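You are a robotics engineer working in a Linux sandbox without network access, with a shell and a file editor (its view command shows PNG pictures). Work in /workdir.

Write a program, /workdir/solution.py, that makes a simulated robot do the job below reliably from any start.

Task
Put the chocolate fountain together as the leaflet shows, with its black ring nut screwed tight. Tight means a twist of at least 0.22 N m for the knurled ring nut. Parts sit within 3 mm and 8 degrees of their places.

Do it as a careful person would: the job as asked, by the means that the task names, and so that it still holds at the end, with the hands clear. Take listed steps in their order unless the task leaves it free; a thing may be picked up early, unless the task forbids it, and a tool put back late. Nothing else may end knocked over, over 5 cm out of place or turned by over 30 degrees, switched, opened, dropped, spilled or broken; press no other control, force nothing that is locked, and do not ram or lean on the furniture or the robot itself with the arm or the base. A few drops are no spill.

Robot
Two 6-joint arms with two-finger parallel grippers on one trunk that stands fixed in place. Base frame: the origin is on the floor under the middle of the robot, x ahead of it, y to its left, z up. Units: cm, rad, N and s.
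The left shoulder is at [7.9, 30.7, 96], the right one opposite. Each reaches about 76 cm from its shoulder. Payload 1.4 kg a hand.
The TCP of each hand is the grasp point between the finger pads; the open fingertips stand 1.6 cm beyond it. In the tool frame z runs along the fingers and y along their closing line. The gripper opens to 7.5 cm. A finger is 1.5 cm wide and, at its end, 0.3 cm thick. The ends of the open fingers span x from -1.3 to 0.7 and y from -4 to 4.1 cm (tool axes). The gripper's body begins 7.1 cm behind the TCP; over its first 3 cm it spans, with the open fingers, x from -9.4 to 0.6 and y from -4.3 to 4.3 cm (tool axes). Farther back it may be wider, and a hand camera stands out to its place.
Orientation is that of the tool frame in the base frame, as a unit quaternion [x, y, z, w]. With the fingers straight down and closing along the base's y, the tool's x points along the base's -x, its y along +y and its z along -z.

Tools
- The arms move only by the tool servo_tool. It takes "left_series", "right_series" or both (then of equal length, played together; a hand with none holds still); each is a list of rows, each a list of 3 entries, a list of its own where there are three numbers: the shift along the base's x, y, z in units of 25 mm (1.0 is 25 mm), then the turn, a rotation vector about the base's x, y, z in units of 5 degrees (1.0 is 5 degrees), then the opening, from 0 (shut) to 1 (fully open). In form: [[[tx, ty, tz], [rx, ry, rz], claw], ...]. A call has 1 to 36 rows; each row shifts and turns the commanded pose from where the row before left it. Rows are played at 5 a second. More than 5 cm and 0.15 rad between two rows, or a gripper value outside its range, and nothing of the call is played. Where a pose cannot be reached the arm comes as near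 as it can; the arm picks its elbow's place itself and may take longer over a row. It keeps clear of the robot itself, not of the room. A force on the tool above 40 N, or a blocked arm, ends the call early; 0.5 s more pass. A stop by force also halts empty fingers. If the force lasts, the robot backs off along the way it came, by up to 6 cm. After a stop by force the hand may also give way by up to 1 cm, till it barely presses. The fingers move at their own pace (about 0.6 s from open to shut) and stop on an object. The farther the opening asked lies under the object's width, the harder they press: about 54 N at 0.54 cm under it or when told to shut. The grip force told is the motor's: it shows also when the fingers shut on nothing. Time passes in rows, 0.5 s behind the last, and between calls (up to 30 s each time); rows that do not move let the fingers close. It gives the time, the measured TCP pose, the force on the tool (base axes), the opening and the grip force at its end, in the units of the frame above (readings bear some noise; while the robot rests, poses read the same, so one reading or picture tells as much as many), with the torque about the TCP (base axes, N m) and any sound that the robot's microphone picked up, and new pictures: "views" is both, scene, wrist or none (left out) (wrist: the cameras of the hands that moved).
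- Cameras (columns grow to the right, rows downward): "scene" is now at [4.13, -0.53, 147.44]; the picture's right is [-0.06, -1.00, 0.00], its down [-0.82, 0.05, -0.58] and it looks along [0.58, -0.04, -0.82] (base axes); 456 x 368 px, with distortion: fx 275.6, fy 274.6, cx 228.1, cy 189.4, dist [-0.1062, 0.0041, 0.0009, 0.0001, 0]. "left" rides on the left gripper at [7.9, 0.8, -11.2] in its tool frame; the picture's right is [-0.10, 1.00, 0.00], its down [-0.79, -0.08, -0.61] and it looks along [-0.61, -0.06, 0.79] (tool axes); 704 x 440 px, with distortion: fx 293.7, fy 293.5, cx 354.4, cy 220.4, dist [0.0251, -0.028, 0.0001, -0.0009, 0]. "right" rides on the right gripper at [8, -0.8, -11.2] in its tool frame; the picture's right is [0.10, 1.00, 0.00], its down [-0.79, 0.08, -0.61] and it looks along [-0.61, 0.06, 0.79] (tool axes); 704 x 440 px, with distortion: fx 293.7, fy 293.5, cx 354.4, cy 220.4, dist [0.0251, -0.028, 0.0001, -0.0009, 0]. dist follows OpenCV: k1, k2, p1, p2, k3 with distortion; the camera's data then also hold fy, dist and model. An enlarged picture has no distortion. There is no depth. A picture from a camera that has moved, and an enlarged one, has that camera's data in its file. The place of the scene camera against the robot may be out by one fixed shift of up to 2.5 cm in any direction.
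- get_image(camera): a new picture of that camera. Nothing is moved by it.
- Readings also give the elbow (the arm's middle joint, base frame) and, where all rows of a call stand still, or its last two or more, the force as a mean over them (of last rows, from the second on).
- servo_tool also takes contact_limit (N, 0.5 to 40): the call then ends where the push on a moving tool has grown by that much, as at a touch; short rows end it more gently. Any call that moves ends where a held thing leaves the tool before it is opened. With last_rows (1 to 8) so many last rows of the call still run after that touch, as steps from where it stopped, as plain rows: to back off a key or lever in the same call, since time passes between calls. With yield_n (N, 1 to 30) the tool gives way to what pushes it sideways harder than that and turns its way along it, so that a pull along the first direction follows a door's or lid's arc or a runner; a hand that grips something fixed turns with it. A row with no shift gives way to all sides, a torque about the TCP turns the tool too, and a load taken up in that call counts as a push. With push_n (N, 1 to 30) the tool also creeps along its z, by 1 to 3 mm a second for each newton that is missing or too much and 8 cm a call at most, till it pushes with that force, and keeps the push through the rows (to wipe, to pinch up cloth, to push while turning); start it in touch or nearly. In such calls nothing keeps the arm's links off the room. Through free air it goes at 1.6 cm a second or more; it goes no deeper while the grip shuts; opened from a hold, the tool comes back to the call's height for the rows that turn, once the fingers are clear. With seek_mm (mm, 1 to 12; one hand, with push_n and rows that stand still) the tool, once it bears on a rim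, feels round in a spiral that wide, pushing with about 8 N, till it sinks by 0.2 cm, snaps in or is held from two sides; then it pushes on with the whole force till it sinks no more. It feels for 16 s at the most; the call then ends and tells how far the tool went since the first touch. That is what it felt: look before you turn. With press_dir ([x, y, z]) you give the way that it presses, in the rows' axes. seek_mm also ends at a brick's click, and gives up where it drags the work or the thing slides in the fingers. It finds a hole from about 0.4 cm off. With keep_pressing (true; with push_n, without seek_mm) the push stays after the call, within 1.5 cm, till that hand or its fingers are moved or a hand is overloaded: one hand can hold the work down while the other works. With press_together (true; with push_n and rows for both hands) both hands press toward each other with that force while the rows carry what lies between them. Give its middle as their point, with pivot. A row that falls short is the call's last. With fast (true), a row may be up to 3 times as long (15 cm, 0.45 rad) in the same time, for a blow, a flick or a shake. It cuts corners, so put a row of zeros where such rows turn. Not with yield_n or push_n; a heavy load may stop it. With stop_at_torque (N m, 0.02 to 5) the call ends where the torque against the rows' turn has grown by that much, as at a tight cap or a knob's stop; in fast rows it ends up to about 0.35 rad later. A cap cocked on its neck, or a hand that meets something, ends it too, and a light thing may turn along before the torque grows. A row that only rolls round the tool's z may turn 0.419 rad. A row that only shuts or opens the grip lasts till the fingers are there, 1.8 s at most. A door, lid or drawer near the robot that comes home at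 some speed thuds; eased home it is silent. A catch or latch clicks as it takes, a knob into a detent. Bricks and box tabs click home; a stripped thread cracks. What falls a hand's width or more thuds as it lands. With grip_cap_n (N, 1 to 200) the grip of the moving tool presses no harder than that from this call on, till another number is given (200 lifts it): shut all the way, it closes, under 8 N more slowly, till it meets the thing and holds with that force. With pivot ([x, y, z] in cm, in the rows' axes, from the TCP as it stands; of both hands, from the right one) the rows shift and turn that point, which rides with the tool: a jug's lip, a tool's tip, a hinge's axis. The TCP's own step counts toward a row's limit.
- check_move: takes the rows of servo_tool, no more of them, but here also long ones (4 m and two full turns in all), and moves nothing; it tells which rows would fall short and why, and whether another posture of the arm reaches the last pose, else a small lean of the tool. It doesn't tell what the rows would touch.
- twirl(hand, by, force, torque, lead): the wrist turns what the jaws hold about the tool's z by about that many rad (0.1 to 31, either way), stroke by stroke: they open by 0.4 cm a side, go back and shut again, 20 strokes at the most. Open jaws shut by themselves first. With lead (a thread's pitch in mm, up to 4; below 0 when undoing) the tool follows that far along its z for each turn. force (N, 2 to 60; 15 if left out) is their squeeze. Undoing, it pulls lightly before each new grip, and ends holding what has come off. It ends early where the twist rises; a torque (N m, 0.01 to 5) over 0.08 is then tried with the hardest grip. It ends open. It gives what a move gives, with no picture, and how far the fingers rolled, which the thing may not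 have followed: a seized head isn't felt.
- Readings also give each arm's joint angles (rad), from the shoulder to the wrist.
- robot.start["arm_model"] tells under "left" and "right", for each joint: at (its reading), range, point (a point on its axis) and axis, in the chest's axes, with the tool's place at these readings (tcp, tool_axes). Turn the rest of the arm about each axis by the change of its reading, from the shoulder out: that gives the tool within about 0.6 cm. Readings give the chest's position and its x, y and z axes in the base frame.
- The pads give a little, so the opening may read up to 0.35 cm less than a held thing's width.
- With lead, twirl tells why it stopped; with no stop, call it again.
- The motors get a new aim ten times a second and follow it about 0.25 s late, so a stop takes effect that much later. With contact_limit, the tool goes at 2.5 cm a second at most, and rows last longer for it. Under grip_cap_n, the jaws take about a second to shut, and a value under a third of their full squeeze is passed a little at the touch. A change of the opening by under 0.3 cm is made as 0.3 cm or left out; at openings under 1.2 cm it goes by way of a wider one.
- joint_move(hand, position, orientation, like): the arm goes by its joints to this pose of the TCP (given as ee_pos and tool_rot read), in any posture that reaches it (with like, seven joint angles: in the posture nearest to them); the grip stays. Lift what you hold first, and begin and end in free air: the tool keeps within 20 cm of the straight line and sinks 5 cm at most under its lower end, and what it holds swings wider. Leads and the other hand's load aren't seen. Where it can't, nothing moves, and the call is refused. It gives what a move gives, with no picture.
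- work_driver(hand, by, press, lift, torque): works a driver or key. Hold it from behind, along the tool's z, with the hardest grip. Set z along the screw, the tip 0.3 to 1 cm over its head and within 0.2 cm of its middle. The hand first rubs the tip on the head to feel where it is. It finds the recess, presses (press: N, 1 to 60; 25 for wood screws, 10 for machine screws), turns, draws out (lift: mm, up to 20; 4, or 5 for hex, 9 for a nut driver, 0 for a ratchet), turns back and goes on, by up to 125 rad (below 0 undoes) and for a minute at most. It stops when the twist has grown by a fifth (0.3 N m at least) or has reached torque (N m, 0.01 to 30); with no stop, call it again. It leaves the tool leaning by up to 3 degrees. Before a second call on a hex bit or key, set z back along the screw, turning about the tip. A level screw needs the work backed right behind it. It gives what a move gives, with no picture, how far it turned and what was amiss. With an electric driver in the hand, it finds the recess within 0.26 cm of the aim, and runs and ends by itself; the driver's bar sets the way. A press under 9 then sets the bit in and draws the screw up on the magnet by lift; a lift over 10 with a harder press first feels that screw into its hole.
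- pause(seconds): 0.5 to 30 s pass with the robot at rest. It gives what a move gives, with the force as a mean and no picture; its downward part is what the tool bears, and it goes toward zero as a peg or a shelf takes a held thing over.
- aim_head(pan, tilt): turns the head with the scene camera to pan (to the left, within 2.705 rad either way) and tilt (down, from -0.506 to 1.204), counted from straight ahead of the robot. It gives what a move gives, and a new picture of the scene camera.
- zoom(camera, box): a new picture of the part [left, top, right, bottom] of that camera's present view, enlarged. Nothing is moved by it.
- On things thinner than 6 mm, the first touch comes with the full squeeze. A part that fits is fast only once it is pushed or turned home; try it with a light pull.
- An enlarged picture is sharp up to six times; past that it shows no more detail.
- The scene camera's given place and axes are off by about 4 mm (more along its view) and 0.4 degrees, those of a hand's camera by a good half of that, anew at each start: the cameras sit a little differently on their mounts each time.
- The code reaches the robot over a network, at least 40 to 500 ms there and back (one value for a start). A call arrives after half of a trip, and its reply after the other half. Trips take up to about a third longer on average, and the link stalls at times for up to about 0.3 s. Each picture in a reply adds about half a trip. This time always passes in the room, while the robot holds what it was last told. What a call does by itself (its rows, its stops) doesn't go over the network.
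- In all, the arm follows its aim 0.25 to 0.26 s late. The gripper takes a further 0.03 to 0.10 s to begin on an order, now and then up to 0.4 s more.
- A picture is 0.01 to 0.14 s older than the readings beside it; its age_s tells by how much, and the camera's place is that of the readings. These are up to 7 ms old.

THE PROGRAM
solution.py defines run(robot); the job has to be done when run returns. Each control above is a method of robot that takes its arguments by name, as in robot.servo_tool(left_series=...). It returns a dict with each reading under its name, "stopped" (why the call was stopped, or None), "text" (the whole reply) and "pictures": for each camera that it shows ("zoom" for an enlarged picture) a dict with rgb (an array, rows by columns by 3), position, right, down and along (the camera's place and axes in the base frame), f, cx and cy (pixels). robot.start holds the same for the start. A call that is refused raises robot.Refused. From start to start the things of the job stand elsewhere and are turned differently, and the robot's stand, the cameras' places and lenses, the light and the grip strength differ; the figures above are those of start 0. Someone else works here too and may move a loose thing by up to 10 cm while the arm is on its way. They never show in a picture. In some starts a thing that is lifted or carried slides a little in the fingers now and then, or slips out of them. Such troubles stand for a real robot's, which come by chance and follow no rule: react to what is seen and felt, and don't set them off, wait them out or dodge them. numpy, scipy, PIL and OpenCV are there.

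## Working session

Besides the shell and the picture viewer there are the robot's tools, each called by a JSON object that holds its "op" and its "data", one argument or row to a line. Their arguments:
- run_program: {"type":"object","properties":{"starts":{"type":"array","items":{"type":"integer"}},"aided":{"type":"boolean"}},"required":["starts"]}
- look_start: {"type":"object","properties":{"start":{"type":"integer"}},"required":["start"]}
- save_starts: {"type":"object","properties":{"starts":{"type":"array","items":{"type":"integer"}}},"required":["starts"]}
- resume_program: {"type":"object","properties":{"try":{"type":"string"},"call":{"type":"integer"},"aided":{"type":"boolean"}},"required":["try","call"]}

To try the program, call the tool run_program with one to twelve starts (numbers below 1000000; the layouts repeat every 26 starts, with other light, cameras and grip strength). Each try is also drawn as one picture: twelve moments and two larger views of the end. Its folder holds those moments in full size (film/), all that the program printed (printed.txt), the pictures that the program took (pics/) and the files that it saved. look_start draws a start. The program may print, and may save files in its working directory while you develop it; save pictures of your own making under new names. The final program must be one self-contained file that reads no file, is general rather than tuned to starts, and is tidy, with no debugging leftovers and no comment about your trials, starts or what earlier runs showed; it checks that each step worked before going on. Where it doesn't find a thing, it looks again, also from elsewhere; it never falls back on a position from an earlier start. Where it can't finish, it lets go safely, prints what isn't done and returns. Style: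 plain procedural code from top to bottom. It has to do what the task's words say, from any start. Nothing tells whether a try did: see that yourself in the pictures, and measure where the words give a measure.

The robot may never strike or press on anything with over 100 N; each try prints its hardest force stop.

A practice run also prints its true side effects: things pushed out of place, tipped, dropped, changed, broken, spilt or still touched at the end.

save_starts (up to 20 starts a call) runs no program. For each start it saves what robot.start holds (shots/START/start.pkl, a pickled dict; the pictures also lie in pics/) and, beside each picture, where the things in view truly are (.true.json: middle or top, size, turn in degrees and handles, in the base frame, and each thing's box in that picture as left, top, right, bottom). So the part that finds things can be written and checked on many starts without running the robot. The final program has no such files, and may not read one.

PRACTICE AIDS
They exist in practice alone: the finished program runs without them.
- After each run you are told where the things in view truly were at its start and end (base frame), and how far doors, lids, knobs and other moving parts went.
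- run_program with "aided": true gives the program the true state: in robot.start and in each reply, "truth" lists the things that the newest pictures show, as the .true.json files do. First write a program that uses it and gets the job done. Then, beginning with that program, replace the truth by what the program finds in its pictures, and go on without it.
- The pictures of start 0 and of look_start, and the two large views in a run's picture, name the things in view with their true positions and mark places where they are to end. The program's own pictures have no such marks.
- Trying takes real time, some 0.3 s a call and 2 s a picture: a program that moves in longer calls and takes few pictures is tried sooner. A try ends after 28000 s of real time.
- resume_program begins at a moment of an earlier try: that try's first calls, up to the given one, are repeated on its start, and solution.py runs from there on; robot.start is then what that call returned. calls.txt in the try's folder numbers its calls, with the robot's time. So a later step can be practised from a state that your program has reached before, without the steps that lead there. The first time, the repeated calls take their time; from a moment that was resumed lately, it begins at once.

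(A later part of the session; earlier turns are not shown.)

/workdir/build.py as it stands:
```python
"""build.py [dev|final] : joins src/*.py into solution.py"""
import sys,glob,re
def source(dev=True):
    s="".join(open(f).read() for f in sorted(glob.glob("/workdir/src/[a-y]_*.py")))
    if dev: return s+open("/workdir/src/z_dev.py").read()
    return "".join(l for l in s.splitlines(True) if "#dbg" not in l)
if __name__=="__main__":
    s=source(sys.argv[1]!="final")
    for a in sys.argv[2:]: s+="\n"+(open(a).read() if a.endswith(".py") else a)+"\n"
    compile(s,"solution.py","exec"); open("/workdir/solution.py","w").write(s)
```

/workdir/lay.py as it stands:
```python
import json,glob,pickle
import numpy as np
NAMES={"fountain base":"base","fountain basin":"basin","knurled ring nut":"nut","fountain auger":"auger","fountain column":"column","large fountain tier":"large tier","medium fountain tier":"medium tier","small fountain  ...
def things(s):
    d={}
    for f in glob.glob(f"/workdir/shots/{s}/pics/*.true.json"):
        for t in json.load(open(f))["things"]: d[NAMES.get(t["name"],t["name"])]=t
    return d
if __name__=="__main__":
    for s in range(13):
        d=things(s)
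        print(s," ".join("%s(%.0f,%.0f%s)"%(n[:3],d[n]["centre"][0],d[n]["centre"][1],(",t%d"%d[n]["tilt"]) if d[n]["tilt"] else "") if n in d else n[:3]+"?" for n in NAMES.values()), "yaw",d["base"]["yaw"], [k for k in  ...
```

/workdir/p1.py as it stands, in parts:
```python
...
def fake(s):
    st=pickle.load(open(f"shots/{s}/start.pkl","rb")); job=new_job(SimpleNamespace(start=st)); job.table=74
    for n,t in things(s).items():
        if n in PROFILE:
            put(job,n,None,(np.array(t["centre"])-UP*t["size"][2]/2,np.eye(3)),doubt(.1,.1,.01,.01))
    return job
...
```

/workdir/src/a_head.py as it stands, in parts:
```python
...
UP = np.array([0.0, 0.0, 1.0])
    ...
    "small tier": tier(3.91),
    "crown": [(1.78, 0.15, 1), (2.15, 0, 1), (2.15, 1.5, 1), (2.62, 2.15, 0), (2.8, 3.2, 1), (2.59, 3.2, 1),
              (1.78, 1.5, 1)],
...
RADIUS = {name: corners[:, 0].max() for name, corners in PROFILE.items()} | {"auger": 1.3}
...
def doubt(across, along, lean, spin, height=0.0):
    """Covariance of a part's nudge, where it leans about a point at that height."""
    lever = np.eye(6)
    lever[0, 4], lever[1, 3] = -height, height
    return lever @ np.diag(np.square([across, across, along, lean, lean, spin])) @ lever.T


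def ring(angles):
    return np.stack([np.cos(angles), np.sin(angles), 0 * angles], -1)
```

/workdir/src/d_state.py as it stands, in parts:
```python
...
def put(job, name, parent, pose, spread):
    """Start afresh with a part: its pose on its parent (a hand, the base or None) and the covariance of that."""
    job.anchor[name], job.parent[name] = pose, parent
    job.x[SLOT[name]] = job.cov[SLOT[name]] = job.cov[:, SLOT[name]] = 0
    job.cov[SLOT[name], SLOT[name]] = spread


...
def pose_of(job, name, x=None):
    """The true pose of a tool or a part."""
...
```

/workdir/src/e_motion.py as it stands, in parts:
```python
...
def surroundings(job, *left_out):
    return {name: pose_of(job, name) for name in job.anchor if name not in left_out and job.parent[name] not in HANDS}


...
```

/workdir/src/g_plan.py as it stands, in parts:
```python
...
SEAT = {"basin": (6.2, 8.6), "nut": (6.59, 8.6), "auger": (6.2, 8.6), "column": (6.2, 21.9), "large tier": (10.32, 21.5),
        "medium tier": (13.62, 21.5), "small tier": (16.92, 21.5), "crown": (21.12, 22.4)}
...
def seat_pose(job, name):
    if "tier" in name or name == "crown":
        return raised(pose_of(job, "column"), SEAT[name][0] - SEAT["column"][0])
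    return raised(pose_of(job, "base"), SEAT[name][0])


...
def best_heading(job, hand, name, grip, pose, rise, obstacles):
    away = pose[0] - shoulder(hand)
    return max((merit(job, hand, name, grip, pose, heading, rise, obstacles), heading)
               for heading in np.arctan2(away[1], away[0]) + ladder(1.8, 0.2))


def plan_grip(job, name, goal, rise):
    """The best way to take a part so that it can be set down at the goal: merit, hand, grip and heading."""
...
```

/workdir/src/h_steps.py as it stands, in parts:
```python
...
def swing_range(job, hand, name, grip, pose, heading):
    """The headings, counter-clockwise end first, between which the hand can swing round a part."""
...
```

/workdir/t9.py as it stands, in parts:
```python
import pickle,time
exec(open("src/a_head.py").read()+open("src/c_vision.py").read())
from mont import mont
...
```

View /workdir/tmp/a.png

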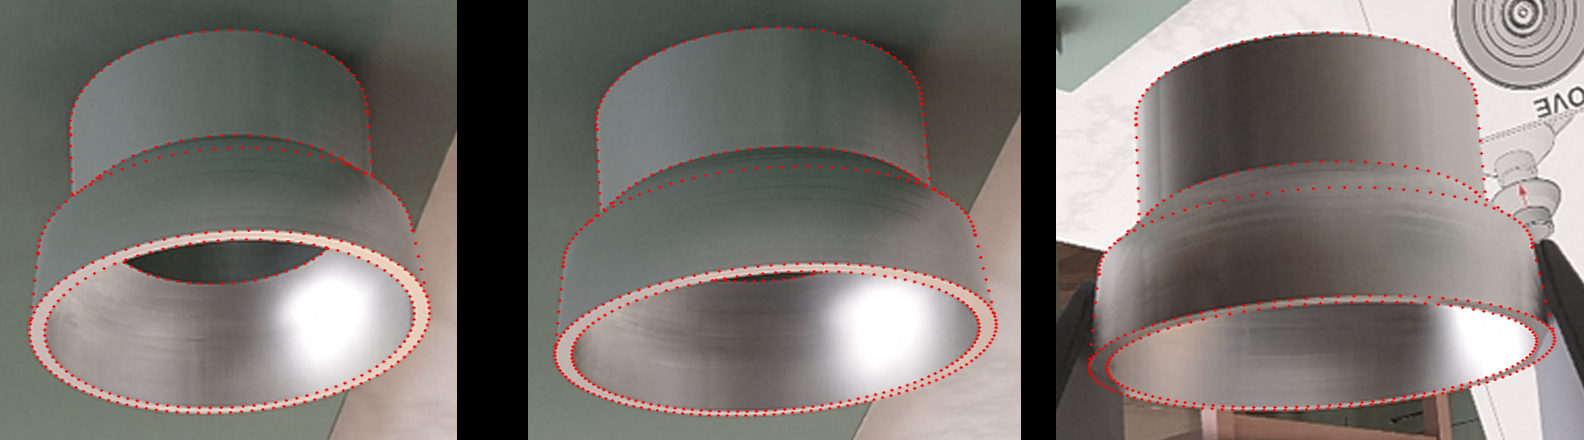

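```bash
cd /workdir; python - <<'E'
import re
s=open("src/a_head.py").read()
s=s.replace("(2.62, 2.15, 0), (2.8, 3.2, 1)","(2.65, 2.0, 0), (2.8, 3.2, 1)"); open("src/a_head.py","w").write(s)
s=open("src/g_plan.py").read()
s=s.replace("10.32","10.4").replace("13.62","13.6").replace("16.92","16.8").replace("21.12","21.0"); open("src/g_plan.py","w").write(s)
E
cat p1.py; cat runs/005_start9/printed.txt | head -20 | cut -c1-200; cat runs/005_start9/calls.txt | head -30 | cut -c1-150
```

```text
import build,pickle,time,sys
exec(build.source())
from lay import things
def fake(s):
    st=pickle.load(open(f"shots/{s}/start.pkl","rb")); job=new_job(SimpleNamespace(start=st)); job.table=74
    for n,t in things(s).items():
        if n in PROFILE:
            put(job,n,None,(np.array(t["centre"])-UP*t["size"][2]/2,np.eye(3)),doubt(.1,.1,.01,.01))
    return job
if __name__=="__main__":
  for s in range(13):
    job=fake(s); out=[]; t0=time.time()
    for n in SEAT:
        p=plan_grip(job,n,seat_pose(job,n),SEAT[n][1]-SEAT[n][0]+2)
        out.append("%s %s t%.2f %.1f/%.1f"%(n[:3],p[1][0],p[4][0],p[4][2],p[4][3]) if len(p)>1 else n[:3]+" NONE")
        put(job,n,"base",(SEAT[n][0]*UP,np.eye(3)),doubt(.1,.1,.01,.01))
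    print(s,"|".join(out),round(time.time()-t0,1))
skip base
base r 17.4 p [38.94  7.88 89.32] err [-0.12  0.03  0.2 ] rot [ 0.3 -0.1  0.3] F [-0.9, -1.2, 0.6] w 7.49 
base r 21.3 p [41.08  4.72 92.77] err [-0.1   0.05  0.13] rot [-0.2 -0.1 -0.2] F [-2.2, -1.6, -0.4] w 7.49 
base r 25.2 p [36.46 10.03 92.8 ] err [ 0.12 -0.04  0.16] rot [0.4 0.2 0.3] F [-1.2, -1.7, -0.2] w 7.49 
base r 29.4 p [32.46  0.58 91.27] err [ 0.06  0.11 -0.04] rot [-0.2  0.2  0. ] F [1.1, 1.8, -0.3] w 7.49 
skip base
base r 34.9 p [40.35  8.88 94.31] err [ 0.14 -0.1   0.14] rot [ 0.2 -0.1 -0.8] F [-1.6, -2.7, -0.6] w 7.49 
large r 39.6 p [ 43.3  -10.23  86.93] err [-0.01  0.18 -0.09] rot [-0.3  0.1  0.4] F [1.9, -0.2, -0.9] w 7.49 
medium r 44.0 p [ 29.43 -14.8   86.49] err [0.02 0.12 0.  ] rot [-0.1  0.4  0.3] F [1.6, -0.4, -0.5] w 7.49 
medium r 49.2 p [ 34.98 -11.44  87.97] err [-0.1   0.05  0.08] rot [-0.  -0.3  0.3] F [-2.2, -0.5, 0.3] w 7.49 
["right hand out of reach, approached as far as the arm can: row 12 (row 12: the arm would meet the robot's body; short by 1.4 cm and 0.035 rad)"] None
small r 53.6 p [ 26.74 -28.02  90.48] err [3.03 2.6  3.52] rot [-0.1  5.3  7.5] F [1.7, 1.2, 1.4] w 7.49 
auger r 58.2 p [ 34.89 -23.1   95.05] err [2.83 2.53 3.64] rot [-3.4  5.3  6.2] F [0.3, -0.6, 0.6] w 7.49 
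auger r 61.7 p [ 38.82 -22.53 100.21] err [2.68 2.54 3.28] rot [-0.6  5.6  7. ] F [-1.2, -0.7, -1.3] w 7.49 
column r 67.0 p [ 53.01 -17.07 101.98] err [2.77 2.56 3.45] rot [-2.4  4.9  6.8] F [-3.1, 0.2, -1.1] w 7.49 
base l 79.8 p [42.55 11.37 90.4 ] err [-0.23  0.01  0.14] rot [-0.2 -0.  -0.1] F [-1.0, 0.3, 0.1] w 7.49 
base l 83.4 p [37.85 13.78 88.97] err [ 0.01  0.04 -0.08] rot [ 0.2  0.5 -0. ] F [1.0, 0.1, -0.5] w 7.49 
base l 87.6 p [36.15 10.67 92.6 ] err [-0.    0.05  0.02] rot [-0.4  0.  -0.4] F [-0.5, 0.2, -0.3] w 7.49 
base l 91.8 p [38.62 17.53 92.51] err [-0.01  0.02 -0.07] rot [0.  0.1 0.1] F [0.6, -1.5, 0.0] w 7.49 
skip base
1 4.6 s servo_tool
2 9.0 s servo_tool
3 9.1 s get_image
4 9.2 s zoom
5 9.3 s zoom
6 9.5 s zoom
7 9.6 s zoom
8 9.7 s zoom
9 9.8 s zoom
10 9.9 s zoom
11 10.1 s zoom
12 10.2 s zoom
13 17.4 s servo_tool
14 17.5 s get_image
15 17.6 s zoom
16 18.7 s servo_tool
17 21.3 s servo_tool
18 21.4 s get_image
19 25.2 s servo_tool
20 25.3 s get_image
21 29.4 s servo_tool
22 29.4 s get_image
23 34.9 s servo_tool
24 35.0 s get_image
25 39.6 s servo_tool
26 39.7 s get_image
27 39.8 s zoom
28 41.0 s servo_tool
29 44.0 s servo_tool
30 44.1 s get_image
```

```bash
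cd /workdir; cat > p2.py <<'E'
exec(open("p1.py").read().split("if __name__")[0])
rng=np.random.default_rng(0)
for s in range(13):
    job=fake(s); b=pose_of(job,"base")[0]; out=[]
    # swing ranges with the base where it is
    for n in ("basin","nut","auger"):
        p=plan_grip(job,n,seat_pose(job,n),SEAT[n][1]-SEAT[n][0]+2)
        if n!="basin":
            h=best_heading(job,p[1],n,p[2],seat_pose(job,n),3,surroundings(job,n))[1]
            e=swing_range(job,p[1],n,p[2],seat_pose(job,n),h); out.append("%s %s %.1f/%.1f"%(n,p[1][0],e[0]-h,e[1]-h))
        put(job,n,"base",(SEAT[n][0]*UP,np.eye(3)),doubt(.1,.1,.01,.01))
    for a in range(4):
        job=fake(s); d=9*ring(a*np.pi/2+rng.uniform(-.7,.7)); q=b+d
        if any(np.hypot(*(pose_of(job,n)[0]-q)[:2])<7.4+RADIUS[n] for n in SEAT): continue
        put(job,"base",None,(q,np.eye(3)),doubt(.1,.1,.01,.01)); bad=[]
        for n in SEAT:
            p=plan_grip(job,n,seat_pose(job,n),SEAT[n][1]-SEAT[n][0]+2)
            if len(p)==1: bad.append(n[:3])
            put(job,n,"base",(SEAT[n][0]*UP,np.eye(3)),doubt(.1,.1,.01,.01))
        out.append("(%.0f,%.0f):%s"%(*q[:2],",".join(bad) or "ok"))
    print(s,np.round(b[:2]),*out,flush=True)
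E
time python p2.py
```

```text
0 [46. -1.] nut l 1.4/-1.4 auger r 1.1/-1.1 (55,0):ok (49,7):ok (39,4):ok (40,-8):ok
1 [49. 19.] nut l 1.4/-1.4 auger l 1.2/-1.2 (58,23):ok (44,27):ok (41,18):ok
2 [49. 10.] nut l 1.4/-1.4 auger r 0.8/-0.8 (58,11):lar (44,17):ok (41,6):ok (43,3):ok
3 [34.  7.] nut l 1.4/-1.4 auger r 1.2/-1.2 (42,12):ok (40,14):ok (26,4):ok (31,-1):ok
4 [41. -2.] nut l 1.4/-1.4 auger r 1.2/-1.2 (49,2):ok (32,0):ok (40,-11):ok
5 [36. 16.] nut l 1.4/-1.4 auger r 0.9/-0.9 (44,10):ok (41,24):ok (28,14):ok
6 [40. -2.] nut l 0.2/-1.4 auger r 1.2/-1.2 (49,-0):ok (42,7):ok (33,-7):ok
7 [50. 20.] nut l 1.4/-1.4 auger l 1.2/-1.2 (59,23):ok (48,29):ok (42,18):ok (49,11):ok
8 [49.  6.] nut l 1.4/-1.4 auger r 1.0/-1.0 (46,15):ok (40,6):ok (46,-2):ok
9 [44. 12.] nut l 1.4/-1.4 auger r 1.0/-1.0 (53,12):ok (39,19):ok (36,7):ok
10 [51. 18.] nut l 1.4/-1.4 auger l 1.2/-1.2 (60,18):col (53,26):col (42,16):ok (49,9):ok
11 [56. 14.] nut l 1.2/-1.2 auger l 1.1/-1.1 (65,12):col (51,21):ok (48,17):ok (58,5):ok
12 [45. 12.] nut l 1.2/-1.4 auger r 0.9/-0.9 (52,7):ok (41,20):ok (36,8):ok (41,3):ok
real	1m32.265s
user	1m31.953s
sys	0m0.248s
```

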